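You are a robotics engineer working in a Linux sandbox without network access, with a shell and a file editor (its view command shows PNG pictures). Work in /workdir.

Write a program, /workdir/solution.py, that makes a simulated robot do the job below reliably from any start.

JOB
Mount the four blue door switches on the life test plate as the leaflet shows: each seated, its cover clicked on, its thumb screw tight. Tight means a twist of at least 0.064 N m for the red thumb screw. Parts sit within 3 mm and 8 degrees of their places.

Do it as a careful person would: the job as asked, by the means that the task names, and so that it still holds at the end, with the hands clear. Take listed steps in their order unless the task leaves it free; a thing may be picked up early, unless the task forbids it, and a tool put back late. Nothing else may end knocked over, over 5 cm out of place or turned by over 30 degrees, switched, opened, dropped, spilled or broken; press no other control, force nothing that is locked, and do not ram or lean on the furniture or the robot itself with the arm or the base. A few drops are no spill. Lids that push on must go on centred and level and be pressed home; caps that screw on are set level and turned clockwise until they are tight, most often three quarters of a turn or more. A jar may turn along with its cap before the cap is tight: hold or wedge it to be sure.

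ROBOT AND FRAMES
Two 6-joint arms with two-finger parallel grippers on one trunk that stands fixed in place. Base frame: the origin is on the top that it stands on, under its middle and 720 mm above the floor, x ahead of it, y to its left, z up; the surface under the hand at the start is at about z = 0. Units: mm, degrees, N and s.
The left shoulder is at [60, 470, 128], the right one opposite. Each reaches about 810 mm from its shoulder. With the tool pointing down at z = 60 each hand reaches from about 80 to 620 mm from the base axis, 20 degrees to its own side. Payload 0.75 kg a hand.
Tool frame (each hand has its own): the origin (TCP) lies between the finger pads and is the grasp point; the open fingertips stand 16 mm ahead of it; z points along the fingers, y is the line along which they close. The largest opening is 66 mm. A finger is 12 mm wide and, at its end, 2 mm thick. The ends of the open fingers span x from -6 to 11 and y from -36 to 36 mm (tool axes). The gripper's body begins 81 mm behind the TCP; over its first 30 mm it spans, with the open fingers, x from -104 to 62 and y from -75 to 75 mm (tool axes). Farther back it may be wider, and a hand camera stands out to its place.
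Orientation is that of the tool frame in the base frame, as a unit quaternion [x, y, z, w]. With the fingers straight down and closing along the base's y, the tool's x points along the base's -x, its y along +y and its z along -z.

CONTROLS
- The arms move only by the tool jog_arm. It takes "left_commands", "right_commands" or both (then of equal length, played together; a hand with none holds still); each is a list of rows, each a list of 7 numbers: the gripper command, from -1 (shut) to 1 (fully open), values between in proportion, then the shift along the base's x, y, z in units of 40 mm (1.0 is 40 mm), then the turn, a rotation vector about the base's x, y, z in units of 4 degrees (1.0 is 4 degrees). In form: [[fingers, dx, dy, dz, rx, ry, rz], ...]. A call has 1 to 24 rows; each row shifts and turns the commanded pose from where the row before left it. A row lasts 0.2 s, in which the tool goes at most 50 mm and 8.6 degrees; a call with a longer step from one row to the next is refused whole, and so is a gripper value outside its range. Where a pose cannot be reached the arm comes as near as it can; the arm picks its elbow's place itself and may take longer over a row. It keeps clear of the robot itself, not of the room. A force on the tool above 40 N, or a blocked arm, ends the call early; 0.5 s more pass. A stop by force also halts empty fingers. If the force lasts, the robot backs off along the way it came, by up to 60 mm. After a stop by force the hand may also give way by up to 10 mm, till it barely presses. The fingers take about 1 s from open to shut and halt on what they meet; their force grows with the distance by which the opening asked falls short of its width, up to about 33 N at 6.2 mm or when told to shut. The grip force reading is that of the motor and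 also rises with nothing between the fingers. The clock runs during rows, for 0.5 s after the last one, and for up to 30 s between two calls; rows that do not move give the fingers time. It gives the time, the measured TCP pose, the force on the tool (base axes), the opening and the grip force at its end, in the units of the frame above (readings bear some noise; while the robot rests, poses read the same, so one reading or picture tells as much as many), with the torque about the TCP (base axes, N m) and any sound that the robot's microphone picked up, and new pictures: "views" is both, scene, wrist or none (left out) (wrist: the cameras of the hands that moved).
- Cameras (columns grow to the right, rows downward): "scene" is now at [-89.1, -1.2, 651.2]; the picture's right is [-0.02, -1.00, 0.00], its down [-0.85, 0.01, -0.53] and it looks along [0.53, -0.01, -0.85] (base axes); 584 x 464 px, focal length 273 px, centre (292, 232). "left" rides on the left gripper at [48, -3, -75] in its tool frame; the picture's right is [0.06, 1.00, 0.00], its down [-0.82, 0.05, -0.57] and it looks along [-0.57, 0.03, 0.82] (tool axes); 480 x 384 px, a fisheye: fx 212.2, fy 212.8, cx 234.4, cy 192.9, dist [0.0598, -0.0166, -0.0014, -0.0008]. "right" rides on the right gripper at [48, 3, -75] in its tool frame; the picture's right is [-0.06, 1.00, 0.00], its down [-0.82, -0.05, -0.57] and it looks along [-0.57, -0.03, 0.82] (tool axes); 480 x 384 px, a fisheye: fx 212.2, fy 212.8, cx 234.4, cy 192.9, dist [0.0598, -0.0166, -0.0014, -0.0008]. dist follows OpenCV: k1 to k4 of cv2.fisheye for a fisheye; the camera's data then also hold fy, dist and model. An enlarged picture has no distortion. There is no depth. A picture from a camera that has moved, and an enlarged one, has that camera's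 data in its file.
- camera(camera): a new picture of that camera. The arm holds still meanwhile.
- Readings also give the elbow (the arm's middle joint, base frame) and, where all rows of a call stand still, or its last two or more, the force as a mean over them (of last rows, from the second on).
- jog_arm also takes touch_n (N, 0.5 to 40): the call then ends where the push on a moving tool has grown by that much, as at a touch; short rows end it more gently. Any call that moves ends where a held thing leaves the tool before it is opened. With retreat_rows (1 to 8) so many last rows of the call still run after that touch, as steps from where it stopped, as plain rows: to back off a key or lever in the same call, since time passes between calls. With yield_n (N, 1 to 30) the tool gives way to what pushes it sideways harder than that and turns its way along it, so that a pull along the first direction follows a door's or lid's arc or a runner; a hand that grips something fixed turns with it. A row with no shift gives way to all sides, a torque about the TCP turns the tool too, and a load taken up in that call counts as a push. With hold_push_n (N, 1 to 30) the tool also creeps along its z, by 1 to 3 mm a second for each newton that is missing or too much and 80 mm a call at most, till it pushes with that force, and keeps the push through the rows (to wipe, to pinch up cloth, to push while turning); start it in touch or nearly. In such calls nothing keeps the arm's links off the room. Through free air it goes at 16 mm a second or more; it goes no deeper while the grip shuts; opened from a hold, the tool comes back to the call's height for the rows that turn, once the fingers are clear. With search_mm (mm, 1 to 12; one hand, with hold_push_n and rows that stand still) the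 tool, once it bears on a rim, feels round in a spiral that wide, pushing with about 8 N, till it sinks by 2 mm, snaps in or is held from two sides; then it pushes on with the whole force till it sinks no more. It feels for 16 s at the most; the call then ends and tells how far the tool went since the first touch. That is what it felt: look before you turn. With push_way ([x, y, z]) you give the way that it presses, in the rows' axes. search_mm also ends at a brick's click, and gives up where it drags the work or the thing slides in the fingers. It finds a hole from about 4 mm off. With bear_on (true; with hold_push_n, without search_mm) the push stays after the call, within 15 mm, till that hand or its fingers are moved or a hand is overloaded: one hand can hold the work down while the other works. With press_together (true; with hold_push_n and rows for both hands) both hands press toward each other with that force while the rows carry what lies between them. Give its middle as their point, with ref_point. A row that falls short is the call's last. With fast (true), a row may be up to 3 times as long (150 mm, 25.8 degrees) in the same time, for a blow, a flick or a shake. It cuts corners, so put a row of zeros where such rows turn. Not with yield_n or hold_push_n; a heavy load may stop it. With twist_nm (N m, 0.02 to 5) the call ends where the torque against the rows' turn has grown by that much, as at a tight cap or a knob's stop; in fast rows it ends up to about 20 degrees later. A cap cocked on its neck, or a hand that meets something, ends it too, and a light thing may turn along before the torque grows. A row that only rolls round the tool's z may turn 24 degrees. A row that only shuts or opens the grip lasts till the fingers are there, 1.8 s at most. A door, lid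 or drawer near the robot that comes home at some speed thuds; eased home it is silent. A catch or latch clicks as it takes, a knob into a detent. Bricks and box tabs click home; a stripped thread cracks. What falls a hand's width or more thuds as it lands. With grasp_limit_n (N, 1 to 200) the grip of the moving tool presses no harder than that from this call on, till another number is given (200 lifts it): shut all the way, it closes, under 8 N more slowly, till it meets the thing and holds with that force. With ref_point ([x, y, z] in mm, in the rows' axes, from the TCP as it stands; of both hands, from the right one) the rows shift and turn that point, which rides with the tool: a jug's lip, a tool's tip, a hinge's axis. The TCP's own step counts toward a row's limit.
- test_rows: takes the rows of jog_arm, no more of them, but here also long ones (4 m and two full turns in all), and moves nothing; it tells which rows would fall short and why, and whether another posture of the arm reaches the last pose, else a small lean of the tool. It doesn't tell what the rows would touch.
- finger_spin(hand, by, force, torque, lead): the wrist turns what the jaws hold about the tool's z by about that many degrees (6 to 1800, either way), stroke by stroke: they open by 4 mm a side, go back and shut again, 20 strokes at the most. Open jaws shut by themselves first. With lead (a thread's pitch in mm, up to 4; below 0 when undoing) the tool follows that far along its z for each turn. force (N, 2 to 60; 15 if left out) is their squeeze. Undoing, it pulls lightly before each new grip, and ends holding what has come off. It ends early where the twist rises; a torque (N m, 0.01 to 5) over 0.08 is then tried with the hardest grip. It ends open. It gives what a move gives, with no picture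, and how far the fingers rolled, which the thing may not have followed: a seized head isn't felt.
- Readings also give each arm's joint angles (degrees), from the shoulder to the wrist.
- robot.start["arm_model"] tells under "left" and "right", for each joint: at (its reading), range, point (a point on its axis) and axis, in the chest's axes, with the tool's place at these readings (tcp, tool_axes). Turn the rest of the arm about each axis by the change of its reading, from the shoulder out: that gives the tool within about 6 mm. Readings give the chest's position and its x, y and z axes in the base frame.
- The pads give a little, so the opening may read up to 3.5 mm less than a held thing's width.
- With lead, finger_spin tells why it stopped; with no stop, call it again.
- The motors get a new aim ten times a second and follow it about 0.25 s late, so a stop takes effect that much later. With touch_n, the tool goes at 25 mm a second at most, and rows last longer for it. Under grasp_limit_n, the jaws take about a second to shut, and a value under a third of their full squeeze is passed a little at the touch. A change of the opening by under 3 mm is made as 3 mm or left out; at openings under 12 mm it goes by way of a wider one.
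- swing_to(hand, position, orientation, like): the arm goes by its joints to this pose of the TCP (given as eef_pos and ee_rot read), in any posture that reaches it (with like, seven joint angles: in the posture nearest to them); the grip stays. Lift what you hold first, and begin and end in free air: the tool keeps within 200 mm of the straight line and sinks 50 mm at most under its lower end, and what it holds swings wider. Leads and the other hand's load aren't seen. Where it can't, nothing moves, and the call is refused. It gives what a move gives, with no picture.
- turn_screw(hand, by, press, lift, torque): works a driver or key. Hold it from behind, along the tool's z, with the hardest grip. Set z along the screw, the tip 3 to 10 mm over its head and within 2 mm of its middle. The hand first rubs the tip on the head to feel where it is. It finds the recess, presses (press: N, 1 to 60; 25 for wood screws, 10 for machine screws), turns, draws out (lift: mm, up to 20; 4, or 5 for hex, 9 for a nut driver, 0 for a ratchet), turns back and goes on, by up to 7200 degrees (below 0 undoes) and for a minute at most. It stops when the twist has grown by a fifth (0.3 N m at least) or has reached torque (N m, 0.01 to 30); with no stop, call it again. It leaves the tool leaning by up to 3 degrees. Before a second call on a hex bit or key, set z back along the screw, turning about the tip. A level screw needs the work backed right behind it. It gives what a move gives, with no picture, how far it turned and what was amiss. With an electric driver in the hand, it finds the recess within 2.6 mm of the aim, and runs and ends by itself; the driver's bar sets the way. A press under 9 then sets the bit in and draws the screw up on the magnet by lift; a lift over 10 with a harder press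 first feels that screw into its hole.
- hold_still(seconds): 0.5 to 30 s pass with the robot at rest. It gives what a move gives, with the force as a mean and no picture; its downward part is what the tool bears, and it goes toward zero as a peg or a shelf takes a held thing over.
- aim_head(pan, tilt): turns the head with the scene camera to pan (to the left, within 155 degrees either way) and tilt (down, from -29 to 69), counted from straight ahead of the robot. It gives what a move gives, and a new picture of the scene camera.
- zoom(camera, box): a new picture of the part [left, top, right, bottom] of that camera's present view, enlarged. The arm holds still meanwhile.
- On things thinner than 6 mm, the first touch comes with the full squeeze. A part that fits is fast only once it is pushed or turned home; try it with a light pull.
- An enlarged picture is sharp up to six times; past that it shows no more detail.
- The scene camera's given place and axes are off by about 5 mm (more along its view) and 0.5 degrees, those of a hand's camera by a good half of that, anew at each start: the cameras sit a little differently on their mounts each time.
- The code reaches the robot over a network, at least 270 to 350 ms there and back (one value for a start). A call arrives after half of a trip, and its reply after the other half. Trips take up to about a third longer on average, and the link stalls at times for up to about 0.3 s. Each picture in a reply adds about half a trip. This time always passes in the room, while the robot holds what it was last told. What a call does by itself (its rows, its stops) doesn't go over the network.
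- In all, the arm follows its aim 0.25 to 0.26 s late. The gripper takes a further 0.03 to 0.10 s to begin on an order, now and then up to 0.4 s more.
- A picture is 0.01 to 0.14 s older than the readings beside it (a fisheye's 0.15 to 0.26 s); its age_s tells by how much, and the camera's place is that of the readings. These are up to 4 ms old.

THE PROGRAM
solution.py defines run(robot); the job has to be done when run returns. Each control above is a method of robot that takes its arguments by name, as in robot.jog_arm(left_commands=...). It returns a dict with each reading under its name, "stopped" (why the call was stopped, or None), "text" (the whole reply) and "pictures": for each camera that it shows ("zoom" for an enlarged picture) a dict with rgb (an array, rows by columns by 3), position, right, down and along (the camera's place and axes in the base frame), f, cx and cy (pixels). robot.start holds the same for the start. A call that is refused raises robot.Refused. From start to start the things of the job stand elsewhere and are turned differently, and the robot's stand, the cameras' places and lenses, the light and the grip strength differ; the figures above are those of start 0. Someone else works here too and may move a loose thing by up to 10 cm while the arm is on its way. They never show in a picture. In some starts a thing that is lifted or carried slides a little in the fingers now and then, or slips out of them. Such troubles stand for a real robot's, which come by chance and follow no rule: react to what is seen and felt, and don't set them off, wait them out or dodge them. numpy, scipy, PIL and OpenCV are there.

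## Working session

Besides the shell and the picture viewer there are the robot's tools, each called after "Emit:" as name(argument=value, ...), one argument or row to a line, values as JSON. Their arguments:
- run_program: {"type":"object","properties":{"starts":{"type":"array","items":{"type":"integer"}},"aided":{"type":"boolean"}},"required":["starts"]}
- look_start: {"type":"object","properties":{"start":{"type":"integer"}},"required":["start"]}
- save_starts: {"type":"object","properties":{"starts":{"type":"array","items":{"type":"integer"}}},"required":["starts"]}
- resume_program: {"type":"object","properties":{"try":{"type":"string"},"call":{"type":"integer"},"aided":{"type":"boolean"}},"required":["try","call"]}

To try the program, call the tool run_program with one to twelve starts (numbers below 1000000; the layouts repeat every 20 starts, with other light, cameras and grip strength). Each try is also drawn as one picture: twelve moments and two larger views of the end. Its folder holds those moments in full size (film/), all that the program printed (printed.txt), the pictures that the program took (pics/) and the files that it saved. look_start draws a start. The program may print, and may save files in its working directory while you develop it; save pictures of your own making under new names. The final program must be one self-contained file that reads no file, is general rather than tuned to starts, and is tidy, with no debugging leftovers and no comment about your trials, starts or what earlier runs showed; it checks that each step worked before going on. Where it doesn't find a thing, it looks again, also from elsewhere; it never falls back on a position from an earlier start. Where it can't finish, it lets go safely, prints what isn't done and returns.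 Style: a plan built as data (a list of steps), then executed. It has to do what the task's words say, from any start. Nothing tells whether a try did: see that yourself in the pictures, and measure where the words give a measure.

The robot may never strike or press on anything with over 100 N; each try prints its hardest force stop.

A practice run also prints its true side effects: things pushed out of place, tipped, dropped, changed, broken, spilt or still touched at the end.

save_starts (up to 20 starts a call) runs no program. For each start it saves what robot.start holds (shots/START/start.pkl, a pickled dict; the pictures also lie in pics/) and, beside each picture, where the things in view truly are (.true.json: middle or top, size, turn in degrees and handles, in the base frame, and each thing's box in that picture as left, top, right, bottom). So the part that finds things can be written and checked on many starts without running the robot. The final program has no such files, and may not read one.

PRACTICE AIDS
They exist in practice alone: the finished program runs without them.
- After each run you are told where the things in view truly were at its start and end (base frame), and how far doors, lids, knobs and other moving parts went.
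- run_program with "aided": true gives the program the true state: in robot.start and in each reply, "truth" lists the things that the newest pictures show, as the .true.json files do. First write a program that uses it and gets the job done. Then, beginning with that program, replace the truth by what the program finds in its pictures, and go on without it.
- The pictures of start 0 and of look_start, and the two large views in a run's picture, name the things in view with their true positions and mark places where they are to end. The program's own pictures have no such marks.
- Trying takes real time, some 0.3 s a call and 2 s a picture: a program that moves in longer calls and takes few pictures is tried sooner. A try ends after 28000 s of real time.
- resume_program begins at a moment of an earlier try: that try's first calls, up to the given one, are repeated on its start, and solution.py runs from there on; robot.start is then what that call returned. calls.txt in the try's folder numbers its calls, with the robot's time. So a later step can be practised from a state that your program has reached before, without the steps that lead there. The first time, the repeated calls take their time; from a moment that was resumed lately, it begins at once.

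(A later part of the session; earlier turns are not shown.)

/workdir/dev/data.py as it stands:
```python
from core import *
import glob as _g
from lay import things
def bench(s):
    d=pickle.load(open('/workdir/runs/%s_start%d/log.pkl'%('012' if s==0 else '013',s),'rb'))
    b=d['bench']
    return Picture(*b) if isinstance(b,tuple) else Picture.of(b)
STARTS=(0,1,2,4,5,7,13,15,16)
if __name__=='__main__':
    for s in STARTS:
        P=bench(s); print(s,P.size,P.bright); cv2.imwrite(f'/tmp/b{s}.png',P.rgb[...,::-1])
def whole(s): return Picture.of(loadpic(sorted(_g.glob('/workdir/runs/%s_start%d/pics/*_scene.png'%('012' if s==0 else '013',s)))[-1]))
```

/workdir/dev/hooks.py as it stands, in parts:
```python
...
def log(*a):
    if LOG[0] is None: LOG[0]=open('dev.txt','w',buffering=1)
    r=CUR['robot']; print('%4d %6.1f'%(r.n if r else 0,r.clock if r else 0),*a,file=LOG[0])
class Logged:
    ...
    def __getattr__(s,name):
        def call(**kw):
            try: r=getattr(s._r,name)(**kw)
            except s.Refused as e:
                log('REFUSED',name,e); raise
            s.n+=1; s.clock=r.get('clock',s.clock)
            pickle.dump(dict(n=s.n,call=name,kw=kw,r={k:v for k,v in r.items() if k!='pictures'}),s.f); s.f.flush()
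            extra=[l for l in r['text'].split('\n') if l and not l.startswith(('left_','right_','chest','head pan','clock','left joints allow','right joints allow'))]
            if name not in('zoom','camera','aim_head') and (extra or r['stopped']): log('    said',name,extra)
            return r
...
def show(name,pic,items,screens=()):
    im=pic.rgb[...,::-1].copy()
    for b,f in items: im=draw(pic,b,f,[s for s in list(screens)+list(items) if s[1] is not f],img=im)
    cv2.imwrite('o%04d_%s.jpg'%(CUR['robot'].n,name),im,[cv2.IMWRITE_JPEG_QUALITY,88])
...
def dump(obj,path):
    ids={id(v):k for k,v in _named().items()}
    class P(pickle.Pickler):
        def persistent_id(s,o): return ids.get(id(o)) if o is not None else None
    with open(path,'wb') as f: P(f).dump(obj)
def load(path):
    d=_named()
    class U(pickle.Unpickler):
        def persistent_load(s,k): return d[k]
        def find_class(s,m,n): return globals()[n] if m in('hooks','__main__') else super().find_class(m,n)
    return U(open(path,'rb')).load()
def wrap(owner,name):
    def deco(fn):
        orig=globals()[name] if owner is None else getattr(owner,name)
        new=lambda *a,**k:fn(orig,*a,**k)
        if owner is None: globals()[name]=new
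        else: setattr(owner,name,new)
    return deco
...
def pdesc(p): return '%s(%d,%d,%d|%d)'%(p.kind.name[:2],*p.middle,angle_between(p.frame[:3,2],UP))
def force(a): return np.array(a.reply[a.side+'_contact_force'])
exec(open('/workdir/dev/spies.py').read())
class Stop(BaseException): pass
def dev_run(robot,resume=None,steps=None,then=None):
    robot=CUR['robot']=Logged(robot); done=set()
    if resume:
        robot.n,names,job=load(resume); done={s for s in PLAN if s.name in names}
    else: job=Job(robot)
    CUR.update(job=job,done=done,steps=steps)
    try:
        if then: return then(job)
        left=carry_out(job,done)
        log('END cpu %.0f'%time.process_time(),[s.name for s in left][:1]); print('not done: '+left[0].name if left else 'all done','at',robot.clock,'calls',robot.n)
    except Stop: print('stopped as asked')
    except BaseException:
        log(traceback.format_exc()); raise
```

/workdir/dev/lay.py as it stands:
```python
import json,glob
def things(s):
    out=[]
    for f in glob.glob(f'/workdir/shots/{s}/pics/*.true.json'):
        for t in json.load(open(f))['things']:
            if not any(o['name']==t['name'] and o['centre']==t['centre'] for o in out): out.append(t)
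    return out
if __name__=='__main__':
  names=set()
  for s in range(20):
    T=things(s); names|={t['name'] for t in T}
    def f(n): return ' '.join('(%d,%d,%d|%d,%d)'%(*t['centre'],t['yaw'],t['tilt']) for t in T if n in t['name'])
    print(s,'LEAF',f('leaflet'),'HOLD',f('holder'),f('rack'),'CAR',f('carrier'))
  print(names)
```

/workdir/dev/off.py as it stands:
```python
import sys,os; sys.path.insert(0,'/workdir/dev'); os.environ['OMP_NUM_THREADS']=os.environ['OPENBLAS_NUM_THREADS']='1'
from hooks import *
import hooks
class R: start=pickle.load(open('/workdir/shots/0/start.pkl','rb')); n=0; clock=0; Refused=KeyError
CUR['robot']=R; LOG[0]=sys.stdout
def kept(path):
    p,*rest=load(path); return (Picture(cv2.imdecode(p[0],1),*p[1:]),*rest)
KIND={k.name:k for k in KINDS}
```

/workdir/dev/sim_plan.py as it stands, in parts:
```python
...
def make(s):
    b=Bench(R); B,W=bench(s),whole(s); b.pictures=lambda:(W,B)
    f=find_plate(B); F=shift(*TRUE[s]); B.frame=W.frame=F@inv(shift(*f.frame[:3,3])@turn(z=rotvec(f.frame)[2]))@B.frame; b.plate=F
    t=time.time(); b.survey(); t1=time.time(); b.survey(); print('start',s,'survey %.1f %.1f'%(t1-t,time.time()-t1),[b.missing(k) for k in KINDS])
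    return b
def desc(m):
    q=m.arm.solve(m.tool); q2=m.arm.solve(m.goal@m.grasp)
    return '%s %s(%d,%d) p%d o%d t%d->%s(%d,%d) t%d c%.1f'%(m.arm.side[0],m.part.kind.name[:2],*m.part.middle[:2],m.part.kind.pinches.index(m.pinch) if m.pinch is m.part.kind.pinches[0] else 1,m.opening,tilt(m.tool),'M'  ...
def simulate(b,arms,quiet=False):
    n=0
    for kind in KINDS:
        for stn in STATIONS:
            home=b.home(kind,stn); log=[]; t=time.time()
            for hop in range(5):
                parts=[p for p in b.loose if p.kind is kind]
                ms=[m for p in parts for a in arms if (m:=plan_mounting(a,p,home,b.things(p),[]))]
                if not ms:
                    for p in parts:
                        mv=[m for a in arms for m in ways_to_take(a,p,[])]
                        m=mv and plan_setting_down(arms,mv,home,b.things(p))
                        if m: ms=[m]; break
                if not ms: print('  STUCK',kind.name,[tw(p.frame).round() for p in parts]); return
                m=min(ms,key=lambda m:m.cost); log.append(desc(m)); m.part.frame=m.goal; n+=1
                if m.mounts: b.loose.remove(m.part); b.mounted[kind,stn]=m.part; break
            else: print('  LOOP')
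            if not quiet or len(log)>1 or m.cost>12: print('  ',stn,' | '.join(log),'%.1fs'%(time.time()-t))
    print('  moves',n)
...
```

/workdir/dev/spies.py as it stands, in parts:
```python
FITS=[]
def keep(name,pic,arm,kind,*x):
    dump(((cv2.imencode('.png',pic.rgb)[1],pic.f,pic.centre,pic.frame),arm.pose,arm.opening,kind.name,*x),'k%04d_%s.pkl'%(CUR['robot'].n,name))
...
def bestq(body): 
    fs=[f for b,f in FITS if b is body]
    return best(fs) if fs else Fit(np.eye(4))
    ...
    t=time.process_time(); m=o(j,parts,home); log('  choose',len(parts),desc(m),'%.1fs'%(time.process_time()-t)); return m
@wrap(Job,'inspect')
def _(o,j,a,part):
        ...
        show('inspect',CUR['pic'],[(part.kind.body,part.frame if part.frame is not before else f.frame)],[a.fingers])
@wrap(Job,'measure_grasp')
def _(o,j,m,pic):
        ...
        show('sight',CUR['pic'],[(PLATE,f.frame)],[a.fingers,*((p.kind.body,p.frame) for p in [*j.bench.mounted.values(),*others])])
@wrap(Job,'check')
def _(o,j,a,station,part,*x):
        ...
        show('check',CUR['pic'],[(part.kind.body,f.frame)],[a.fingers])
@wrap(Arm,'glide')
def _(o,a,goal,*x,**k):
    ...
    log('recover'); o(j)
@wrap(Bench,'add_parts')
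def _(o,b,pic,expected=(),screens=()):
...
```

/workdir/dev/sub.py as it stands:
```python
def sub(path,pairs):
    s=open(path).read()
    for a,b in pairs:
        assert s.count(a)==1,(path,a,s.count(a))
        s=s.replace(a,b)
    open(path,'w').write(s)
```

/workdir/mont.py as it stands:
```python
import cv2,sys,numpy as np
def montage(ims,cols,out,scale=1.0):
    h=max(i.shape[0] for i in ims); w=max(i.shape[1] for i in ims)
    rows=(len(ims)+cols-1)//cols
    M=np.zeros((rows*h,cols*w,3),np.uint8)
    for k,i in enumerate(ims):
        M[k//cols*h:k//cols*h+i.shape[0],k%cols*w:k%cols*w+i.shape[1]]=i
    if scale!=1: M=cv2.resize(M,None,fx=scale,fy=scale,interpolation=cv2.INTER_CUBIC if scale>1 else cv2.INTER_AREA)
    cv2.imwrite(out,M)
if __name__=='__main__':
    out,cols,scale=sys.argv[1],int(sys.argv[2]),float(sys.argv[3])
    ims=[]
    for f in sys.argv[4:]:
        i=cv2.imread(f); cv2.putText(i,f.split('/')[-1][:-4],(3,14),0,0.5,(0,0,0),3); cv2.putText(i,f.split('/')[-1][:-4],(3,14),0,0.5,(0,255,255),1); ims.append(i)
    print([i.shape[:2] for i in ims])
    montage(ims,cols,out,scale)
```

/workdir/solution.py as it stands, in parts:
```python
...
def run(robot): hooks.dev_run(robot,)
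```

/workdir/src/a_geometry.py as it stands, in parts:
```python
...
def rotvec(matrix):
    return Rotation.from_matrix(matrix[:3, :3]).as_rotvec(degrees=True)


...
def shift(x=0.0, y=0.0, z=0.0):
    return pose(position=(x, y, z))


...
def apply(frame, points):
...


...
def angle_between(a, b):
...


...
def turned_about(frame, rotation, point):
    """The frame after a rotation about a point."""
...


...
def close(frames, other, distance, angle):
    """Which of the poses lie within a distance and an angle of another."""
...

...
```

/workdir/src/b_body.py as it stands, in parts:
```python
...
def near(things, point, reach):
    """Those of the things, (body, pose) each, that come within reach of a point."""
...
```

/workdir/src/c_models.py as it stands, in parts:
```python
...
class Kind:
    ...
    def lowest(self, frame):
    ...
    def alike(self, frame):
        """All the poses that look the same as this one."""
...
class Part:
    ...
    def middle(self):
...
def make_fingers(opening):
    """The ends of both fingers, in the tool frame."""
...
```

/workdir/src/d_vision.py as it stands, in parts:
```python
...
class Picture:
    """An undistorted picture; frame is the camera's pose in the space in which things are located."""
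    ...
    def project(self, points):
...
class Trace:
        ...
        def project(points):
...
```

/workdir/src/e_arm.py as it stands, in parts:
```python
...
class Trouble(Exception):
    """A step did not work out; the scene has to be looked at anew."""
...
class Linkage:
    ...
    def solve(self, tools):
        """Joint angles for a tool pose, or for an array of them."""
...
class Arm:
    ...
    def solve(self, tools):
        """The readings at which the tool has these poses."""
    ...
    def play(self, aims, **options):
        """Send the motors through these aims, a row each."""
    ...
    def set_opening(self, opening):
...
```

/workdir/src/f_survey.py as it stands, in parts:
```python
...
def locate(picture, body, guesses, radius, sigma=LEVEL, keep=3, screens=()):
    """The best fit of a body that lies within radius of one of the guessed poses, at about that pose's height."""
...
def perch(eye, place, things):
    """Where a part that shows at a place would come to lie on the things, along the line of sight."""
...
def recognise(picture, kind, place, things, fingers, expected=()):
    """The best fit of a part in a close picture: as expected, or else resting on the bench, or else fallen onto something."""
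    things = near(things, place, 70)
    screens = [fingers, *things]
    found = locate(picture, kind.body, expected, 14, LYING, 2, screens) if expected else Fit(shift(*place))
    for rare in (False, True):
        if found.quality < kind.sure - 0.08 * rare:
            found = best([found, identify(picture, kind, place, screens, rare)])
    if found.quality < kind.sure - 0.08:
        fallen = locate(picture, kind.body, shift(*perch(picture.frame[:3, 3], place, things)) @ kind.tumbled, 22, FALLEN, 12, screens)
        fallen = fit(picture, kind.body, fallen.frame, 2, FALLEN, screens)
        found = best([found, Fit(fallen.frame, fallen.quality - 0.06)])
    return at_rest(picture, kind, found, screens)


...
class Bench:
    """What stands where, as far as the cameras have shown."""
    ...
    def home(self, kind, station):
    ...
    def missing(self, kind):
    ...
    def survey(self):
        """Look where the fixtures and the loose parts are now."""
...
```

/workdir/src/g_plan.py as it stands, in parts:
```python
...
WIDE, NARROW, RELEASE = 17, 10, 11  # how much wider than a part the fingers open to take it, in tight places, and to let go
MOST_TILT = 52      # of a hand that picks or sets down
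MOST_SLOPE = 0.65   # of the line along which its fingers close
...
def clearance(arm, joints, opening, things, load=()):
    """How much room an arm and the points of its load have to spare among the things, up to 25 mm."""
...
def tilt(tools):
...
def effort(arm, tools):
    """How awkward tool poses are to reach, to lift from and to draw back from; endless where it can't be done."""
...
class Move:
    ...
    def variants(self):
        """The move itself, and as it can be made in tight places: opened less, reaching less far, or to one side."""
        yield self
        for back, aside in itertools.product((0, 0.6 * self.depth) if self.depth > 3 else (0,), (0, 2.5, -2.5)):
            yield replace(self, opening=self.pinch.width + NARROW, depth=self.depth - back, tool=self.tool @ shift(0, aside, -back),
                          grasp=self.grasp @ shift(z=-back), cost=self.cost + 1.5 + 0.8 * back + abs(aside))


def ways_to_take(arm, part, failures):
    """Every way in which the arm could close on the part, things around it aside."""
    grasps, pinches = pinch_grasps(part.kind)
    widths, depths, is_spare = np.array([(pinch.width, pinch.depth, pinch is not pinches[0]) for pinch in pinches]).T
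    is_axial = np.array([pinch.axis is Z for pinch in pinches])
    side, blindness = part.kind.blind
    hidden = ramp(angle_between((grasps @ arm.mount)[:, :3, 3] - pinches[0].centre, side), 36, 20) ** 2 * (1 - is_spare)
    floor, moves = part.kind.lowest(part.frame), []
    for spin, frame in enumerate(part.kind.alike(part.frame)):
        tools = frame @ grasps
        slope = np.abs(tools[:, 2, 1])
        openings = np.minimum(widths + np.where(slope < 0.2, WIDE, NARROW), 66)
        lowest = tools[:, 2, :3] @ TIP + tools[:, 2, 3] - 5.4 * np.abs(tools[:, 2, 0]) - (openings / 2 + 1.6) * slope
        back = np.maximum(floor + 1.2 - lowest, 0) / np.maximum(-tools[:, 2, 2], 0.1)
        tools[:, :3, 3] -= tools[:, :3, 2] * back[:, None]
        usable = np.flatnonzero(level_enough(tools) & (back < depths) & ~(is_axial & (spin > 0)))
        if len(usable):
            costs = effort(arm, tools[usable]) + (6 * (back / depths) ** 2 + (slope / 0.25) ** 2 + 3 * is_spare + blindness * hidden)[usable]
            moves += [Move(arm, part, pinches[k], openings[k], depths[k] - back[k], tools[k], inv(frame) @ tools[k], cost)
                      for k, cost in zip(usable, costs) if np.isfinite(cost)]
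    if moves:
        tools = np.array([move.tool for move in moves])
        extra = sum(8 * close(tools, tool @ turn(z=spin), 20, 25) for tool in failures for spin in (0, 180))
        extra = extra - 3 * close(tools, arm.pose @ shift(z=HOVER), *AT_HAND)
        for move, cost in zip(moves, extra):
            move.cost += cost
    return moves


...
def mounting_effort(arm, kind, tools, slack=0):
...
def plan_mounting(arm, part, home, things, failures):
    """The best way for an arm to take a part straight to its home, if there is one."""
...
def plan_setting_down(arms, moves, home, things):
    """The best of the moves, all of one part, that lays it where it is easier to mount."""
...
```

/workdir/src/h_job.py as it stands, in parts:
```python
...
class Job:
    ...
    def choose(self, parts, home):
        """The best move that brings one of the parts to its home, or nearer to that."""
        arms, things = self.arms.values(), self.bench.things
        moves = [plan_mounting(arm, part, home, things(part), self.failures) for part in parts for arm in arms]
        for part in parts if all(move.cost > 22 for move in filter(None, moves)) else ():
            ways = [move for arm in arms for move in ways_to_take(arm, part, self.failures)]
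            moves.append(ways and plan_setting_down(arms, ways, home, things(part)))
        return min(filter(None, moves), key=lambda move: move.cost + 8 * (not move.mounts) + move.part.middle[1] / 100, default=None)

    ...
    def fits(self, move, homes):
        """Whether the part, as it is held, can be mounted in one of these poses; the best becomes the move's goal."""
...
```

```bash
cd /workdir && cat > /tmp/e2.py <<'E'
s=open('/workdir/dev/spies.py').read()
a=s.index("@wrap(Bench,'add_parts')"); s=s[:a]
a=s.index("@wrap(Job,'inspect')"); b=s.index("@wrap(Job,'measure_grasp')")
s=s[:a]+'''@wrap(Job,'look_at')
def _(o,j,a,kind,place,part=None):
    t=time.process_time(); f=o(j,a,kind,place,part); p=Part(kind,f.frame)
    keep('inspect' if part else 'seek',CUR['pic'],a,kind,part.frame if part else shift(*place),j.bench.things(part))
    log('  inspect' if part else '  seek',pdesc(p),'q%.2f'%f.quality,'('+' '.join('%.2f'%f.quality for b,f in FITS)+')','moved',p.middle-place,rotvec(f.frame@inv(part.frame)) if part else '','%.1fs'%(time.process_time()-t),'low %.1f'%kind.lowest(f.frame))
    show('inspect' if part else 'seek',CUR['pic'],[(kind.body,f.frame)],[a.fingers,*near(j.bench.things(part),p.middle,60)])
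    return f
@wrap(None,'likely_places')
def _(o,pic,kind,known):
    r=o(pic,kind,known)
    if pic.f!=1200 and CUR['job']:
        log('  look around',kind.name,[tuple(p[:2].astype(int).tolist()) for p in r]); im=pic.rgb[...,::-1].copy()
        for i,p in enumerate(r): cv2.putText(im,str(i),tuple(pic.project(p).astype(int).tolist()),0,.5,(255,0,255),1)
        cv2.imwrite('o%04d_around.jpg'%CUR['robot'].n,im); dump(((pic.rgb,pic.f,pic.centre,pic.frame),kind.name,known,CUR['job'].bench),'la%04d.pkl'%CUR['robot'].n)
    return r
'''+s[b:]
a=s.index("@wrap(Job,'check')"); b=s.index("@wrap(Arm,'glide')")
s=s[:a]+'''@wrap(Job,'sits')
def _(o,j,a,station,part):
    ok=o(j,a,station,part)
    f=bestq(part.kind.body); home=j.bench.home(part.kind,station); seen=j.bench.plate@inv(bestq(PLATE).frame)@f.frame
    log('  check q%.2f'%f.quality,inv(home)[:3,:3]@(apply(seen,part.kind.body.middle)-part.middle),rotvec(inv(home)@seen) if part.kind is not SCREW else '%.1f'%angle_between(seen[:3,2],UP),'' if ok else 'DOUBT')
    show('check',CUR['pic'],[(part.kind.body,f.frame)],[a.fingers]); return ok
'''+s[b:]
s+='''@wrap(Job,'put_in')
def _(o,j,m,station):
    drops=CUR.get('drops'); key=(m.part.kind.name,station)
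    if drops and key in drops and j.fits(m,m.part.kind.alike(j.bench.home(m.part.kind,station))):
        dx,dy,dz=drops.pop(key); a=m.arm
        j.go(a,shift(dx,dy,dz)@m.goal@m.grasp); log('FORCED DROP',key,(dx,dy,dz))
        a.set_opening(a.opening+16); a.grip=1.0; a.play([a.aim]*3); raise Trouble('dropped on purpose')
    return o(j,m,station)
'''
open('/workdir/dev/spies.py','w').write(s)
import sys; sys.path.insert(0,'/workdir/dev')
from sub import sub
sub('/workdir/dev/hooks.py',[
("            s.n+=1; s.clock=r.get('clock',s.clock)\n","            s.n+=1; s.clock=r.get('clock',s.clock)\n            if s.clock>CUR.get('cap',1e9): log('CAP'); raise Stop()\n"),
("def dev_run(robot,resume=None,steps=None,then=None):","def dev_run(robot,resume=None,steps=None,then=None,cap=2300,drops=0,attempts=None):"),
("    CUR.update(job=job,done=done,steps=steps)\n","""    CUR.update(job=job,done=done,steps=steps,cap=cap)
    if attempts: globals()['ATTEMPTS']=attempts
    if drops:
        rng=np.random.default_rng(int(os.getcwd().split('start')[-1])); CUR['drops']={}
        for k in KINDS:
            for st in rng.choice(list(STATIONS),drops,replace=False):
                CUR['drops'][k.name,str(st)]=(0,0,28) if rng.random()<.35 else (int(rng.uniform(-35,45)),int(rng.uniform(-45,45)),int(rng.uniform(40,55)))
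        log(CUR['drops'])
"""),
("    except Stop: print('stopped as asked')","    except Stop: print('stopped at',robot.clock,'after',len(done),'steps')"),
])
E
python3 /tmp/e2.py; cd dev; cat > sv3.py <<'E'
"""regression of first surveys against layout truth"""
from off import *
import glob
from lay import things
NAME={'switch':'blue door switch','cover':'grey switch cover','screw':'red thumb screw'}
for d in sys.argv[1:] or sorted(glob.glob('/workdir/runs/03[0-9]_*')):
    fs=sorted(glob.glob(d+'/sv*.pkl'))
    if not fs or int(fs[0][-8:-4])>40: continue
    b,pics=load(fs[0]); pics=[Picture(*p) for p in pics]; CUR['scene']=pics
    b.robot=None; b.pictures=lambda:pics; b.loose=[]; b.vacant=[]
    t=time.process_time(); Bench.survey.__closure__[1].cell_contents(b) if 0 else [c.cell_contents for c in Bench.survey.__closure__ if c.cell_contents.__name__=='survey'][0](b); t=time.process_time()-t
    T=things(int(d.split('start')[-1])%20); out=[]
    off=np.median([min((np.array(x['centre'][:2])-p.middle[:2] for x in T if x['name']==NAME[p.kind.name]),key=norm,default=np.array([99,99])) for p in b.loose],0)
    for p in b.loose:
        e=min((norm(np.array(x['centre'][:2])-p.middle[:2]-off) for x in T if x['name']==NAME[p.kind.name]),default=99)
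        out.append(pdesc(p)+('!%d'%e if e>7 else ''))
    print(d[-11:],'%.0fs'%t,[b.missing(k) for k in KINDS],off,[('H' if x is HOLDER else 'C' if x is CARRIER else 'L' if x is LEAFLET else 'T%dx%d'%tuple(2*x.high[:2]))+'(%d,%d)'%tuple(f[:2,3]) for x,f in b.fixtures[4:]],' '.join(out),flush=True)
E
python3 sv3.py
```

```text
/030_start0 8s [0, 0, 0] [-5.5 -0.5] ['L(542,-19)', 'L(505,-470)', 'H(423,51)', 'C(345,250)', 'T64x118(338,-301)'] sw(442,179,13|28) sw(181,289,11|29) sw(340,335,18|0) sw(144,186,12|29) sc(471,-60,9|90) sc(320,-226,9|91) sc(213,9,9|90) sc(144,75,9|90) co(429,-141,9|0) co(205,-108,9|0) co(356,-102,9|0) co(282,-161,9|0)
030_start13 8s [0, 0, 0] [-1.2 -4.7] ['L(482,79)', 'L(452,-466)', 'H(368,54)', 'C(292,254)', 'T64x119(284,-297)'] sw(217,203,12|29) sw(325,340,11|28) sw(290,420,11|28) sw(135,50,19|0) sc(137,123,9|90) sc(103,165,9|89) sc(440,348,9|90) sc(424,95,9|88) co(224,-161,9|2) co(426,-83,9|1) co(531,-196,9|1) co(96,-177,9|0)
030_start16 7s [0, 0, 0] [-0.1  2.9] ['L(465,64)', 'L(446,-425)', 'H(366,97)', 'C(289,296)', 'T65x119(281,-255)'] sw(181,236,18|1) sw(384,372,11|29) sw(393,222,12|29) sw(233,399,12|29) sc(86,312,9|90) sc(278,231,9|90) sc(240,-91,9|89) sc(319,135,9|88) co(130,156,9|1) co(184,-23,9|0) co(106,-6,9|2) co(134,65,9|1)
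/030_start7 8s [0, 0, 0] [-2.8  3.4] ['L(507,93)', 'L(497,-377)', 'H(420,146)', 'C(345,345)', 'T65x119(332,-207)'] sw(172,130,12|29) sw(159,250,11|28) sw(112,103,18|0) sw(363,249,12|25) sc(433,-77,9|90) sc(347,10,9|90) sc(260,190,9|98) sc(363,-31,9|89) co(265,-63,9|0) co(453,-173,9|0) co(238,37,9|1) co(345,-133,9|1)
033_start22 9s [0, 0, 0] [ 5.6 -6.2] ['L(514,169)', 'L(495,-466)', 'H(412,56)', 'C(357,263)', 'T65x122(323,-294)'] sw(321,379,13|30) sw(408,167,12|29) sw(273,214,18|14) sw(144,220,19|0) sc(147,-168,9|90) sc(430,-61,9|90) sc(236,98,9|90) sc(370,-23,9|82) co(237,-151,9|1) co(341,-131,9|0) co(140,-36,9|0) co(151,91,9|0)
033_start23 9s [0, 0, 0] [ 0.9 -2.7] ['L(526,51)', 'L(498,-469)', 'H(415,53)', 'C(340,253)', 'T65x118(327,-297)'] sw(243,62,18|0) sw(183,277,12|29) sw(207,170,12|29) sw(360,356,13|28) sc(443,-69,9|89) sc(428,-149,9|89) sc(439,191,9|90) sc(175,94,9|89) co(269,-106,9|2) co(513,-208,9|1) co(353,-151,9|1) co(168,-156,10|0)
033_start24 10s [0, 0, 0] [ 4.3 -2.9] ['L(398,137)', 'L(393,-468)', 'H(313,52)', 'C(236,243)', 'T65x117(227,-297)'] sw(198,171,13|25) sw(352,281,8|83) sw(332,168,12|29) sw(96,181,18|3) sc(350,31,9|87) sc(258,316,9|89) sc(263,7,9|81) sc(2,216,9|89) co(248,-108,8|1) co(127,-152,8|1) co(314,-154,9|2) co(72,-21,9|1)
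033_start25 8s [0, 0, 0] [-5.5 -2.9] ['L(428,106)', 'L(398,-470)', 'H(323,52)', 'C(249,252)', 'T62x115(233,-297)'] sw(49,112,19|3) sw(294,183,11|29) sw(375,174,12|29) sw(307,410,12|28) sc(102,-145,9|90) sc(194,332,9|89) sc(152,-26,9|83) sc(289,13,9|90) co(349,-192,9|1) co(356,-133,9|0) co(254,-113,8|1) co(87,-2,9|1)
033_start26 12s [0, 0, 0] [-4.2 -7.6] ['L(531,31)', 'L(503,-464)', 'H(421,57)', 'C(346,257)', 'T64x121(334,-293)'] sw(251,62,12|29) sw(125,139,12|29) sw(194,161,18|0) sw(365,-10,12|20) sc(439,311,9|90) sc(439,378,9|89) sc(396,134,9|89) sc(205,94,9|89) co(388,-202,9|1) co(402,-115,9|1) co(270,-116,9|0) co(135,-24,9|0)
033_start28 11s [0, 0, 0] [-9.6  0.9] ['L(535,-10)', 'L(505,-475)', 'H(428,48)', 'C(354,249)', 'T64x118(338,-301)'] sw(364,131,18|11) sw(453,307,12|28) sw(200,340,12|29) sw(230,216,18|0) sc(411,-70,9|86) sc(313,369,9|89) sc(266,163,9|89) sc(175,0,9|89) co(373,-132,9|1) co(218,-71,9|1) co(460,171,9|1) co(164,64,9|1)
033_start29 13s [0, 0, 0] [1.4 3.8] ['L(504,-3)', 'L(496,-476)', 'H(416,45)', 'C(341,245)', 'T64x120(328,-306)'] sw(442,177,11|29) sw(188,128,12|29) sw(79,117,11|29) sw(155,297,18|0) sc(398,176,9|90) sc(349,-85,9|90) sc(204,37,9|89) sc(255,28,9|95) co(147,-227,10|1) co(346,-182,9|0) co(281,-182,9|1) co(189,-45,9|1)
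033_start30 15s [0, 0, 0] [11.9  1.0] ['L(493,93)', 'L(481,-426)', 'H(406,97)', 'C(333,297)', 'T65x118(315,-253)'] sw(134,74,12|28) sw(361,359,12|28) sw(229,278,18|1) sw(176,261,12|30) sc(206,-14,9|89) sc(370,-110,9|93) sc(439,228,9|89) sc(217,173,9|89) co(301,-60,9|1) co(299,-144,8|1) co(160,-105,9|1) co(489,-170,8|0)
```

```bash
cd /workdir/dev; cat > tum1.py <<'E'
from off import *
import glob
fs=sorted(glob.glob('/workdir/runs/033_*/k*_inspect.pkl')); rng=np.random.default_rng(0); n=Counter()
for f in [fs[i] for i in rng.permutation(len(fs))]:
    pic,tool,opening,kind,before,things=kept(f); k=KIND[kind]
    if n[kind]>=10: continue
    place=apply(before,k.body.middle); things=near(things,place,70); scr=[(make_fingers(opening),tool),*things]
    ref=locate(pic,k.body,[before],14,LYING,2,scr)
    if ref.quality<0.45: continue
    n[kind]+=1
    t=time.process_time(); pl=place+rng.normal(0,1,3)*(6,6,0); pp=perch(pic.frame[:3,3],pl,things)
    a=locate(pic,k.body,shift(*pp)@k.tumbled,22,FALLEN,12,scr); b=fit(pic,k.body,a.frame,2,FALLEN,scr); FITS.clear()
    g=gap(k.alike(b.frame)[0],k.alike(ref.frame)[0])
    print(f[-28:],kind,'ref %.2f'%ref.quality,'tumbled %.2f %.2f'%(a.quality,b.quality),'gap %.1f %.1f'%g,'z %.1f'%pp[2],'%.1fs'%(time.process_time()-t),'' if g[0]<6 and g[1]<12 else 'MISS',flush=True)
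E
python3 tum1.py > /tmp/tum1.txt 2>&1 &
sed -i 's/m.part.frame=m.goal; n+=1/m.part.frame=m.goal; m.part.laid+=(m.goal,); n+=1/' sim_plan.py; timeout 560 python3 sim_plan.py 0 4 5 7 2>&1 | cut -c1-220; wait; cat /tmp/tum1.txt
```

```text
start 0 survey 18.2 9.7 [0, 0, 0]
   FR l sw(179,289) p0 o34 t19->M(314,76) t10 c12.2 0.1s
   FL l sw(141,186) p0 o34 t2->S(160,175) t1 c1.7 | l sw(160,175) p0 o34 t23->M(314,128) t4 c1.9 1.2s
   FL r co(277,-161) p0 o39 t0->S(210,-100) t0 c2.7 | l co(210,-100) p0 o39 t4->M(314,128) t4 c1.3 0.8s
   FR r sc(467,-62) p0 o37 t36->M(328,76) t54 c23.5 1.8s
   FL l sc(210,9) p0 o37 t0->S(185,50) t0 c9.7 | l sc(185,50) p0 o37 t30->M(328,128) t59 c26.1 5.6s
  moves 15
start 4 survey 16.4 5.7 [0, 0, 0]
   RL l sw(358,278) p1 o61 t26->S(360,-100) t24 c41.0 | r sw(360,-100) p1 o54 t45->S(260,-200) t47 c25.7 | r sw(260,-200) p0 o34 t29->M(214,24) t0 c2.3 2.6s
   FL l sw(108,182) p0 o34 t10->S(260,375) t16 c4.4 | l sw(260,375) p0 o34 t23->M(214,128) t4 c1.9 0.6s
   FR r co(131,-154) p0 o39 t9->S(160,-150) t10 c3.3 | r co(160,-150) p0 o39 t0->M(214,76) t0 c2.1 0.6s
   FL r co(77,-23) p1 o66 t32->S(310,-75) t30 c27.5 | l co(310,-75) p0 o39 t10->M(214,128) t10 c2.5 0.5s
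   RR r sc(357,28) p0 o30 t26->M(228,-28) t59 c14.9 8.5s
   RL l sc(264,313) p0 o30 t33->M(228,24) t59 c21.0 4.9s
   FR l sc(269,4) p0 o30 t25->M(228,76) t59 c23.7 4.0s
   FL l sc(8,213) p1 o53 t40->S(235,325) t40 c20.1 | l sc(235,325) p0 o37 t35->M(228,128) t54 c8.7 1.0s
  moves 18
start 5 survey 13.9 5.9 [0, 0, 0]
   FR l sw(369,172) p0 o34 t1->S(385,250) t1 c3.0 | l sw(385,250) p0 o34 t23->M(214,76) t4 c1.9 1.4s
  STUCK switch [array([  54.,  133.,    1.,   25.,   11., -101.])]
start 7 survey 15.0 10.7 [0, 0, 0]
   FL l sw(111,106) p1 o61 t19->S(110,100) t34 c10.9 | l sw(110,100) p0 o34 t23->M(314,228) t4 c1.9 1.5s
   FR r co(453,-170) p0 o39 t0->S(260,-50) t0 c1.5 | l co(260,-50) p0 o39 t0->M(314,176) t0 c0.0 1.1s
   FL r co(344,-129) p0 o32 t3->S(285,-25) t5 c2.9 | l co(285,-25) p0 o39 t0->M(314,228) t0 c0.0 1.9s
   RL r sc(362,-28) p0 o30 t32->M(328,124) t59 c12.5 5.7s
   FR l sc(346,13) p0 o30 t33->M(328,176) t59 c31.8 5.1s
   FL l sc(258,193) p0 o37 t18->S(185,200) t10 c10.6 | l sc(185,200) p0 o30 t30->M(328,228) t59 c30.9 10.2s
  moves 16
33_start25/k2205_inspect.pkl screw ref 0.48 tumbled 0.63 0.42 gap 5.2 1.1 z 10.0 4.1s 
33_start25/k0488_inspect.pkl cover ref 0.77 tumbled 0.75 0.77 gap 0.1 0.1 z 10.0 12.9s 
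33_start30/k2539_inspect.pkl screw ref 0.62 tumbled 0.63 0.62 gap 0.4 0.2 z 10.0 4.2s 
33_start30/k2311_inspect.pkl screw ref 0.64 tumbled 0.65 0.64 gap 0.3 0.2 z 10.0 4.0s 
33_start30/k0269_inspect.pkl cover ref 0.87 tumbled 0.87 0.87 gap 0.0 0.0 z 10.0 10.9s 
33_start30/k0323_inspect.pkl cover ref 0.73 tumbled 0.85 0.86 gap 6.1 176.2 z 10.0 9.3s MISS
33_start22/k2213_inspect.pkl screw ref 0.70 tumbled 0.70 0.70 gap 0.3 0.2 z 10.0 3.6s 
33_start24/k0150_inspect.pkl switch ref 0.69 tumbled 0.69 0.69 gap 0.3 0.2 z 10.0 15.3s 
33_start22/k0075_inspect.pkl switch ref 0.65 tumbled 0.66 0.66 gap 1.9 1.0 z 14.0 15.1s 
33_start26/k0373_inspect.pkl cover ref 0.76 tumbled 0.79 0.78 gap 0.3 0.4 z 10.0 9.6s 
33_start24/k0186_inspect.pkl switch ref 0.75 tumbled 0.77 0.75 gap 0.5 0.7 z 10.0 14.5s 
33_start25/k0346_inspect.pkl switch ref 0.67 tumbled 0.67 0.67 gap 0.1 0.1 z 10.0 11.7s 
33_start22/k2097_inspect.pkl screw ref 0.72 tumbled 0.74 0.72 gap 0.2 0.1 z 10.0 4.3s 
33_start30/k0147_inspect.pkl switch ref 0.59 tumbled 0.46 0.64 gap 23.2 160.5 z 10.0 17.1s MISS
33_start28/k0125_inspect.pkl switch ref 0.70 tumbled 0.74 0.74 gap 0.5 0.3 z 10.0 18.0s 
33_start22/k0450_inspect.pkl cover ref 0.87 tumbled 0.88 0.88 gap 0.1 0.1 z 10.0 11.9s 
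33_start30/k0639_inspect.pkl screw ref 0.63 tumbled 0.63 0.63 gap 0.2 0.2 z 10.0 4.3s 
33_start22/k0911_inspect.pkl screw ref 0.61 tumbled 0.63 0.60 gap 0.2 0.1 z 10.0 4.1s 
33_start30/k1191_inspect.pkl screw ref 0.63 tumbled 0.63 0.62 gap 0.5 0.2 z 10.0 4.4s 
33_start28/k0500_inspect.pkl screw ref 0.68 tumbled 0.77 0.77 gap 1.1 0.6 z 10.0 4.1s 
33_start25/k0134_inspect.pkl switch ref 0.75 tumbled 0.75 0.75 gap 0.1 0.0 z 10.0 17.4s 
33_start25/k1007_inspect.pkl screw ref 0.60 tumbled 0.63 0.62 gap 0.5 0.1 z 10.0 4.3s 
33_start30/k0099_inspect.pkl switch ref 0.56 tumbled 0.47 0.57 gap 7.5 5.9 z 10.0 17.1s MISS
33_start26/k0199_inspect.pkl switch ref 0.68 tumbled 0.76 0.77 gap 1.2 0.7 z 16.0 19.3s 
33_start23/k0103_inspect.pkl switch ref 0.55 tumbled 0.60 0.59 gap 2.8 1.0 z 10.0 12.6s 
33_start24/k0268_inspect.pkl cover ref 0.85 tumbled 0.86 0.86 gap 0.2 0.1 z 10.0 10.0s 
33_start22/k0426_inspect.pkl cover ref 0.81 tumbled 0.82 0.82 gap 0.2 0.1 z 10.0 12.1s 
33_start24/k0245_inspect.pkl cover ref 0.83 tumbled 0.83 0.83 gap 0.1 0.1 z 10.0 12.7s 
33_start29/k0291_inspect.pkl cover ref 0.78 tumbled 0.68 0.65 gap 1.2 0.2 z 10.0 12.6s 
33_start28/k0203_inspect.pkl cover ref 0.86 tumbled 0.86 0.86 gap 0.0 0.0 z 10.0 12.9s 
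```

```bash
cd /workdir; grep -n " 323 \| 147 \|  99 " runs/033_start30/dev.txt | cut -c1-220; python3 mont.py /tmp/m.png 4 0.8 runs/033_start30/o0323_inspect.jpg runs/033_start30/o0147_inspect.jpg runs/033_start30/o0099_inspect.jpg runs/033_start25/o2205_inspect.jpg; cd dev; cat > dbg4.py <<'E'
from sim_plan import *
b=make(5); arms=[Arm(R,'left'),Arm(R,'right')]
p=min([p for p in b.loose if p.kind is SWITCH],key=lambda p:p.middle[0]); print(p.middle,rotvec(p.frame),[ (q.kind.name,q.middle.round()) for q in b.loose if norm(q.middle-p.middle)<100])
for a in arms:
    ms=ways_to_take(a,p,[]); print(a.side,len(ms))
    for m in sorted(ms,key=lambda m:m.cost)[:40]:
        sp=[[round(float(clearance(a,a.solve(t),m.opening,[th])),1) for t in (m.tool,m.hover)] for th in b.things(p)]
        k=int(np.argmin(np.min(sp,1)))
        print('  p%d t%d c%.1f'%(m.pinch is not SWITCH.pinches[0],tilt(m.tool),m.cost),a.solve(m.tool).round(),k,sp[k])
E
python3 dbg4.py; grep "choose\|inspect" ../runs/033_start25/dev.txt | grep "sw(4[0-9],1\|sw(5[0-9],1" | cut -c1-200
```

```text
83:  99  243.9   inspect sw(175,260,12|28) q 0.59 0.59 0.59 0.20 0.31 0.25 0.56 moved [-0.9 -1.1  0.3] [ 0.3 -0.7 -0.7] low -0.6
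84:  99  243.9   choose 1 l sw(175,260) p0 o34 t28 q[ 49   9 126  13  69  22]->M(303,72) t0 c-0.1 0.6s
143: 147  333.3   inspect sw(132,76,13|28) q 0.49 0.49 0.48 0.36 0.29 0.23 0.12 0.24 0.26 0.12 0.39 0.11 0.44 moved [-1.9  2.1  0.5] [ 0.4 -1.1 -1.1] low -0.2
144: 147  333.3   choose 1 r sw(132,76) p0 o34 t26 q[ 72  40  72  27  62 -84]->S(185,50) t26 c1.7 1.3s
338: 323  665.2   inspect co(489,-171,6|1) q 0.73 0.74 0.67 moved [-1.0 -0.4 -1.2] [-1.4 -0.3 -0.2] low -3.3
339: 323  665.2   choose 1 r co(489,-171) p0 o39 t6 q[  37   41   68   -7   68 -115]->S(285,-75) t4 c0.7 0.7s
[(480, 480), (480, 480), (480, 480), (480, 480)]
start 5 survey 11.4 5.4 [0, 0, 0]
[ 47.46 113.4   13.44] [  25.35   10.71 -101.4 ] [('switch', array([ 47., 113.,  13.]))]
left 0
right 0
 324  606.8   choose 1 l sw(49,112) p1 o61 t46 q[  73   26  105   37   77 -143]->S(285,350) t50 c13.1 0.4s
 328  618.4   inspect sw(48,113,19|0) q 0.70 0.70 0.69 moved [-0.9  1.0 -1.3] [5.9 2.5 1.1] low -0.1
 328  618.4   choose 1 l sw(48,113) p1 o61 t45 q[  74   27  104   35   78 -137]->S(285,350) t45 c10.1 0.4s
```

View /tmp/m.png

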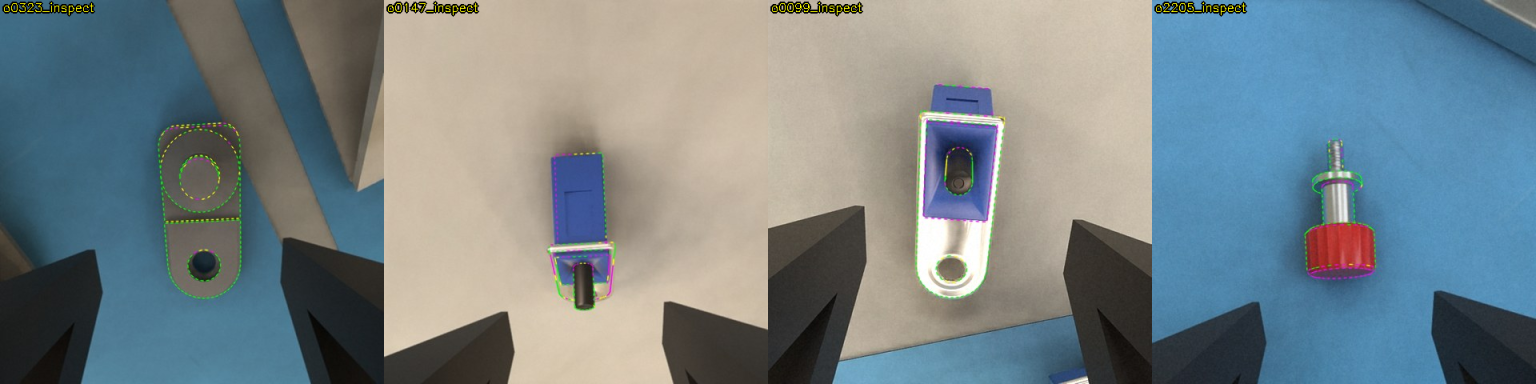

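```bash
cd /workdir && cat > /tmp/e3.py <<'E'
import sys; sys.path.insert(0,'/workdir/dev')
from sub import sub
sub('/workdir/src/f_survey.py',[
('''    if found.quality < kind.sure - 0.08:
        fallen''','''    if found.quality < kind.sure - 0.08 and near(things, place, 25):
        fallen'''),
])
sub('/workdir/src/g_plan.py',[
('''def ways_to_take(arm, part, failures):
    """Every way in which the arm could close on the part, things around it aside."""
''','''def ways_to_take(arm, part, failures, skew=0):
    """Every way in which the arm could close on the part, things around it aside; closing may turn it by the skew."""
'''),
('''        tools = frame @ grasps
        slope = np.abs(tools[:, 2, 1])
        openings = np.minimum(widths + np.where(slope < 0.2, WIDE, NARROW), 66)
''','''        frame = turned_about(frame, rot(UP * skew), apply(frame, pinches[0].centre))
        tools = frame @ grasps
        slope = np.abs(tools[:, 2, 1])
        openings = np.minimum(widths + np.where(slope < 0.2, WIDE, NARROW) + abs(skew) / 3, 66)
'''),
('~(is_axial & (spin > 0)))','~(is_axial & (spin > 0)) & ~((is_spare > 0) & (skew != 0)))'),
('''        extra = extra - 3 * close(''','''        extra = extra + abs(skew) / 2 - 3 * close('''),
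('opening=self.pinch.width + NARROW, depth','opening=max(self.opening - WIDE, self.pinch.width) + NARROW, depth'),
])
sub('/workdir/src/h_job.py',[
('ways = [move for arm in arms for move in ways_to_take(arm, part, self.failures)]','ways = [move for arm in arms for skew in SKEWS for move in ways_to_take(arm, part, self.failures, skew)]'),
])
sub('/workdir/src/g_plan.py',[('MOST_TILT = 52 ','SKEWS = (0, 30, -30)    # by how much closing fingers may have to turn a part that is hard to get at\nMOST_TILT = 52 ')])
sub('/workdir/dev/sim_plan.py',[('mv=[m for a in arms for m in ways_to_take(a,p,[])]','mv=[m for a in arms for sk in SKEWS for m in ways_to_take(a,p,[],sk)]')])
E
python3 /tmp/e3.py; cd dev; (timeout 500 python3 sim_plan.py 5 1 2 2>&1 | cut -c1-220 >/tmp/a.txt &  timeout 500 python3 sim_plan.py 13 15 16 2>&1 | cut -c1-220 > /tmp/b.txt; wait); cat /tmp/a.txt /tmp/b.txt
```

```text
start 5 survey 21.7 7.9 [0, 0, 0]
   FR l sw(369,172) p0 o34 t1->S(385,250) t1 c3.0 | l sw(385,250) p0 o34 t23->M(214,76) t4 c1.9 2.5s
   FL l sw(47,113) p0 o44 t42->S(260,350) t35 c24.2 | l sw(260,350) p0 o34 t23->M(214,128) t4 c1.9 1.0s
   FL l co(83,-5) p0 o49 t39->S(285,350) t40 c28.5 | l co(285,350) p0 o39 t0->M(214,128) t0 c0.0 2.0s
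   RL l sc(148,-29) p0 o30 t31->M(228,24) t54 c54.9 9.6s
   FR r sc(99,-149) p0 o37 t19->S(210,-175) t19 c11.2 | r sc(210,-175) p0 o30 t33->M(228,76) t59 c22.2 7.8s
   FL r sc(285,11) p0 o30 t9->S(310,-100) t9 c16.3 | r sc(310,-100) p0 o30 t37->M(228,128) t54 c46.8 56.3s
  moves 17
start 1 survey 22.7 17.9 [0, 0, 0]
   FR l co(370,136) p0 o32 t4->M(314,76) t5 c26.0 2.1s
   FL l co(368,60) p1 o66 t6->S(185,100) t4 c4.6 | l co(185,100) p0 o39 t0->M(314,128) t0 c0.0 11.5s
   FR l sc(250,98) p0 o30 t36->M(328,76) t54 c45.7 6.9s
   FL r sc(324,-113) p0 o37 t0->S(310,-125) t0 c9.3 | r sc(310,-125) p0 o30 t35->M(328,128) t55 c71.8 13.8s
  moves 14
start 2 survey 22.5 12.4 [0, 0, 0]
   FL r co(147,-41) p0 o39 t10->S(210,0) t9 c2.4 | l co(210,0) p0 o39 t0->M(314,128) t0 c0.0 1.9s
   RL l sc(242,92) p0 o30 t33->M(328,24) t59 c16.1 7.5s
   FR l sc(437,-68) p0 o37 t30->M(328,76) t59 c36.4 6.5s
   FL r sc(154,-174) p0 o37 t4->S(210,-100) t4 c9.9 | r sc(210,-100) p0 o30 t37->M(328,128) t55 c44.6 3.3s
  moves 14
start 13 survey 26.3 15.2 [0, 0, 0]
   FR r co(530,-202) p0 o39 t4->M(264,76) t4 c30.0 0.2s
   FL r co(94,-180) p0 o39 t14->S(160,50) t14 c5.9 | l co(160,50) p0 o39 t4->M(264,128) t4 c1.9 0.6s
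   RR l sc(442,342) p0 o30 t37->M(278,-28) t54 c13.3 1.2s
   RL r sc(424,89) p0 o30 t37->M(278,24) t54 c29.5 0.5s
   FR l sc(104,161) p0 o37 t20->S(235,325) t19 c12.2 | l sc(235,325) p0 o37 t39->M(278,76) t50 c7.9 1.9s
   FL l sc(138,119) p0 o37 t14->S(160,200) t14 c11.3 | l sc(160,200) p0 o30 t33->M(278,128) t59 c16.7 8.6s
  moves 15
start 15 survey 17.5 6.5 [0, 0, 0]
   FR r sw(433,-68) p0 o34 t8->M(314,76) t20 c13.8 0.3s
   FL l sw(240,16) p1 o61 t5->S(160,200) t4 c33.6 | l sw(160,200) p1 o61 t44->S(160,200) t47 c16.5 | l sw(160,200) p0 o34 t23->M(314,128) t4 c1.9 5.7s
   FR r co(106,-52) p0 o39 t24->S(210,50) t25 c5.3 | l co(210,50) p0 o39 t0->M(314,76) t0 c0.0 1.7s
   FL l co(149,95) p1 o66 t5->S(185,100) t5 c3.6 | l co(185,100) p0 o39 t0->M(314,128) t0 c0.0 2.1s
   FR r sc(430,-128) p0 o30 t30->M(328,76) t59 c22.8 11.4s
   FL l sc(214,-31) p0 o30 t28->M(328,128) t59 c45.0 8.5s
  moves 16
start 16 survey 20.7 7.1 [0, 0, 0]
   FL r co(107,-3) p0 o39 t19->S(160,100) t19 c6.8 | l co(160,100) p0 o39 t4->M(264,178) t4 c0.6 1.3s
   RR r sc(241,-89) p0 o37 t29->M(278,22) t59 c12.3 6.1s
   RL l sc(280,234) p0 o30 t37->M(278,74) t54 c12.5 6.5s
   FR l sc(88,314) p0 o30 t15->S(135,249) t4 c12.2 | l sc(135,249) p0 o37 t30->M(278,126) t59 c12.6 11.9s
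   FL l sc(321,138) p1 o46 t10->S(160,200) t10 c18.1 | l sc(160,200) p0 o30 t33->M(278,178) t59 c16.7 47.9s
  moves 15
```

```bash
cd /workdir/dev; cat core.py | head -20; cat > dbg5.py <<'E'
from sim_plan import *
import cProfile,pstats
b=make(5); arms=[Arm(R,'left'),Arm(R,'right')]
for k in (SWITCH,COVER):
    for s in STATIONS: b.mounted[k,s]=Part(k,b.home(k,s))
for s in ('RR','RL','FR'): b.mounted[SCREW,s]=Part(SCREW,b.home(SCREW,s))
p=min([p for p in b.loose if p.kind is SCREW],key=lambda p:norm(p.middle[:2]-(285,11))); b.loose=[p]; home=b.home(SCREW,'FL')
def go():
    ms=[plan_mounting(a,p,home,b.things(p),[]) for a in arms]; print([m and desc(m) for m in ms])
    m=plan_setting_down(arms,[m for a in arms for sk in SKEWS for m in ways_to_take(a,p,[],sk)],home,b.things(p)); print(desc(m))
    p.frame=m.goal
    for a in arms:
        m=plan_mounting(a,p,home,b.things(p),[])
        if m:
            t=m.goal@m.grasp; print(desc(m),'effort',effort(a,m.tool),mounting_effort(a,SCREW,t),[round(float(clearance(a,a.solve(t),31,[th])),1) for th in b.things(p)],a.solve(t).round())
cProfile.run('go()','/tmp/prof'); pstats.Stats('/tmp/prof').sort_stats('cumtime').print_stats(18)
E
python3 dbg5.py | cut -c1-200
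```

```text
import glob as _g
for _f in sorted(_g.glob('/workdir/src/[a-y]_*.py')): exec(compile(open(_f).read(),_f,'exec'))
import pickle,sys,time
np.set_printoptions(precision=2,suppress=True,linewidth=200)
class Logged:
    """records every call"""
    def __init__(s,robot): s._r=robot; s.log=[]; s.start=robot.start; s.Refused=robot.Refused; s.tag=None
    def __getattr__(s,name):
        def call(**kw):
            r=getattr(s._r,name)(**kw); s.log.append(dict(call=name,kw=kw,tag=s.tag,r={k:v for k,v in r.items() if k!='pictures'},pic={k:{a:b for a,b in v.items() if a!='rgb'} for k,v in r.get('pictures',{}).items()})); return r
        return call
    def save(s,**extra): pickle.dump(dict(log=s.log,start={k:v for k,v in s.start.items() if k!='pictures'},**extra),open('log.pkl','wb'))
def draw(pic,body,frame,screens=(),zoom=1,img=None):
    im=cv2.resize(np.clip(pic.rgb,0,255).astype(np.uint8)[...,::-1],None,fx=zoom,fy=zoom,interpolation=cv2.INTER_CUBIC) if img is None else img
    t=Trace(pic,body,frame,screens)
    if len(t.index)<2: return im
    t.match(frame,1.5*t.tolerance)
    for p,g,o,s,l in zip(t.pixels,t.tangent,t.offset,t.strength,t.body.length[t.index]):
        c=(0,255,0) if abs(o)<t.tolerance and s>.25 else (0,255,255) if s>.25 and abs(o)<2*t.tolerance else (255,0,255)
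        h=g*min(l*t.scale*.25,2.5)
start 5 survey 11.6 5.7 [0, 0, 0]
[None, None]
r sc(285,11) p0 o30 t9->S(310,-100) t9 c16.3
r sc(310,-100) p0 o30 t37->M(228,128) t54 c46.8 effort 2.2738765692191554 6.465907014243482 [23.0, 25.0, 25.0, 25.0, 25.0, 25.0, 25.0, 25.0, 25.0, 25.0, 24.3, 16.4, 12.2, 25.0, 19.3, 13.1, 9.2, 25.0, 
Sat Dec 26 16:13:53 2026    /tmp/prof

         4713081 function calls (4713067 primitive calls) in 39.590 seconds

   Ordered by: cumulative time
   List reduced from 236 to 18 due to restriction <18>

   ncalls  tottime  percall  cumtime  percall filename:lineno(function)
        1    0.000    0.000   39.590   39.590 {built-in method builtins.exec}
        1    0.000    0.000   39.589   39.589 <string>:1(<module>)
        1    0.003    0.003   39.589   39.589 /workdir/dev/dbg5.py:8(go)
     2199    0.072    0.000   38.262    0.017 /workdir/src/g_plan.py:57(crowding)
        6    0.069    0.011   37.858    6.310 /workdir/src/g_plan.py:160(roomiest)
     3223    0.805    0.000   37.023    0.011 /workdir/src/g_plan.py:30(clearance)
        1    0.001    0.001   35.289   35.289 /workdir/src/g_plan.py:237(plan_setting_down)
    64140   16.133    0.000   27.316    0.000 /workdir/src/b_body.py:82(distance)
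   328860    9.012    0.000    9.012    0.000 {method 'reduce' of 'numpy.ufunc' objects}
   254193    0.347    0.000    7.950    0.000 {method 'max' of 'numpy.ndarray' objects}
        4    0.002    0.001    4.046    1.012 /workdir/src/g_plan.py:197(plan_mounting)
     3233    0.294    0.000    2.224    0.001 /workdir/src/e_arm.py:30(links)
    67654    1.951    0.000    1.995    0.000 /workdir/src/a_geometry.py:50(apply)
    19834    0.054    0.000    1.773    0.000 /workdir/src/a_geometry.py:41(turn)
    64243    0.122    0.000    1.457    0.000 {method 'all' of 'numpy.ndarray' objects}
     2327    0.113    0.000    1.448    0.001 /workdir/src/e_arm.py:118(solve)
```

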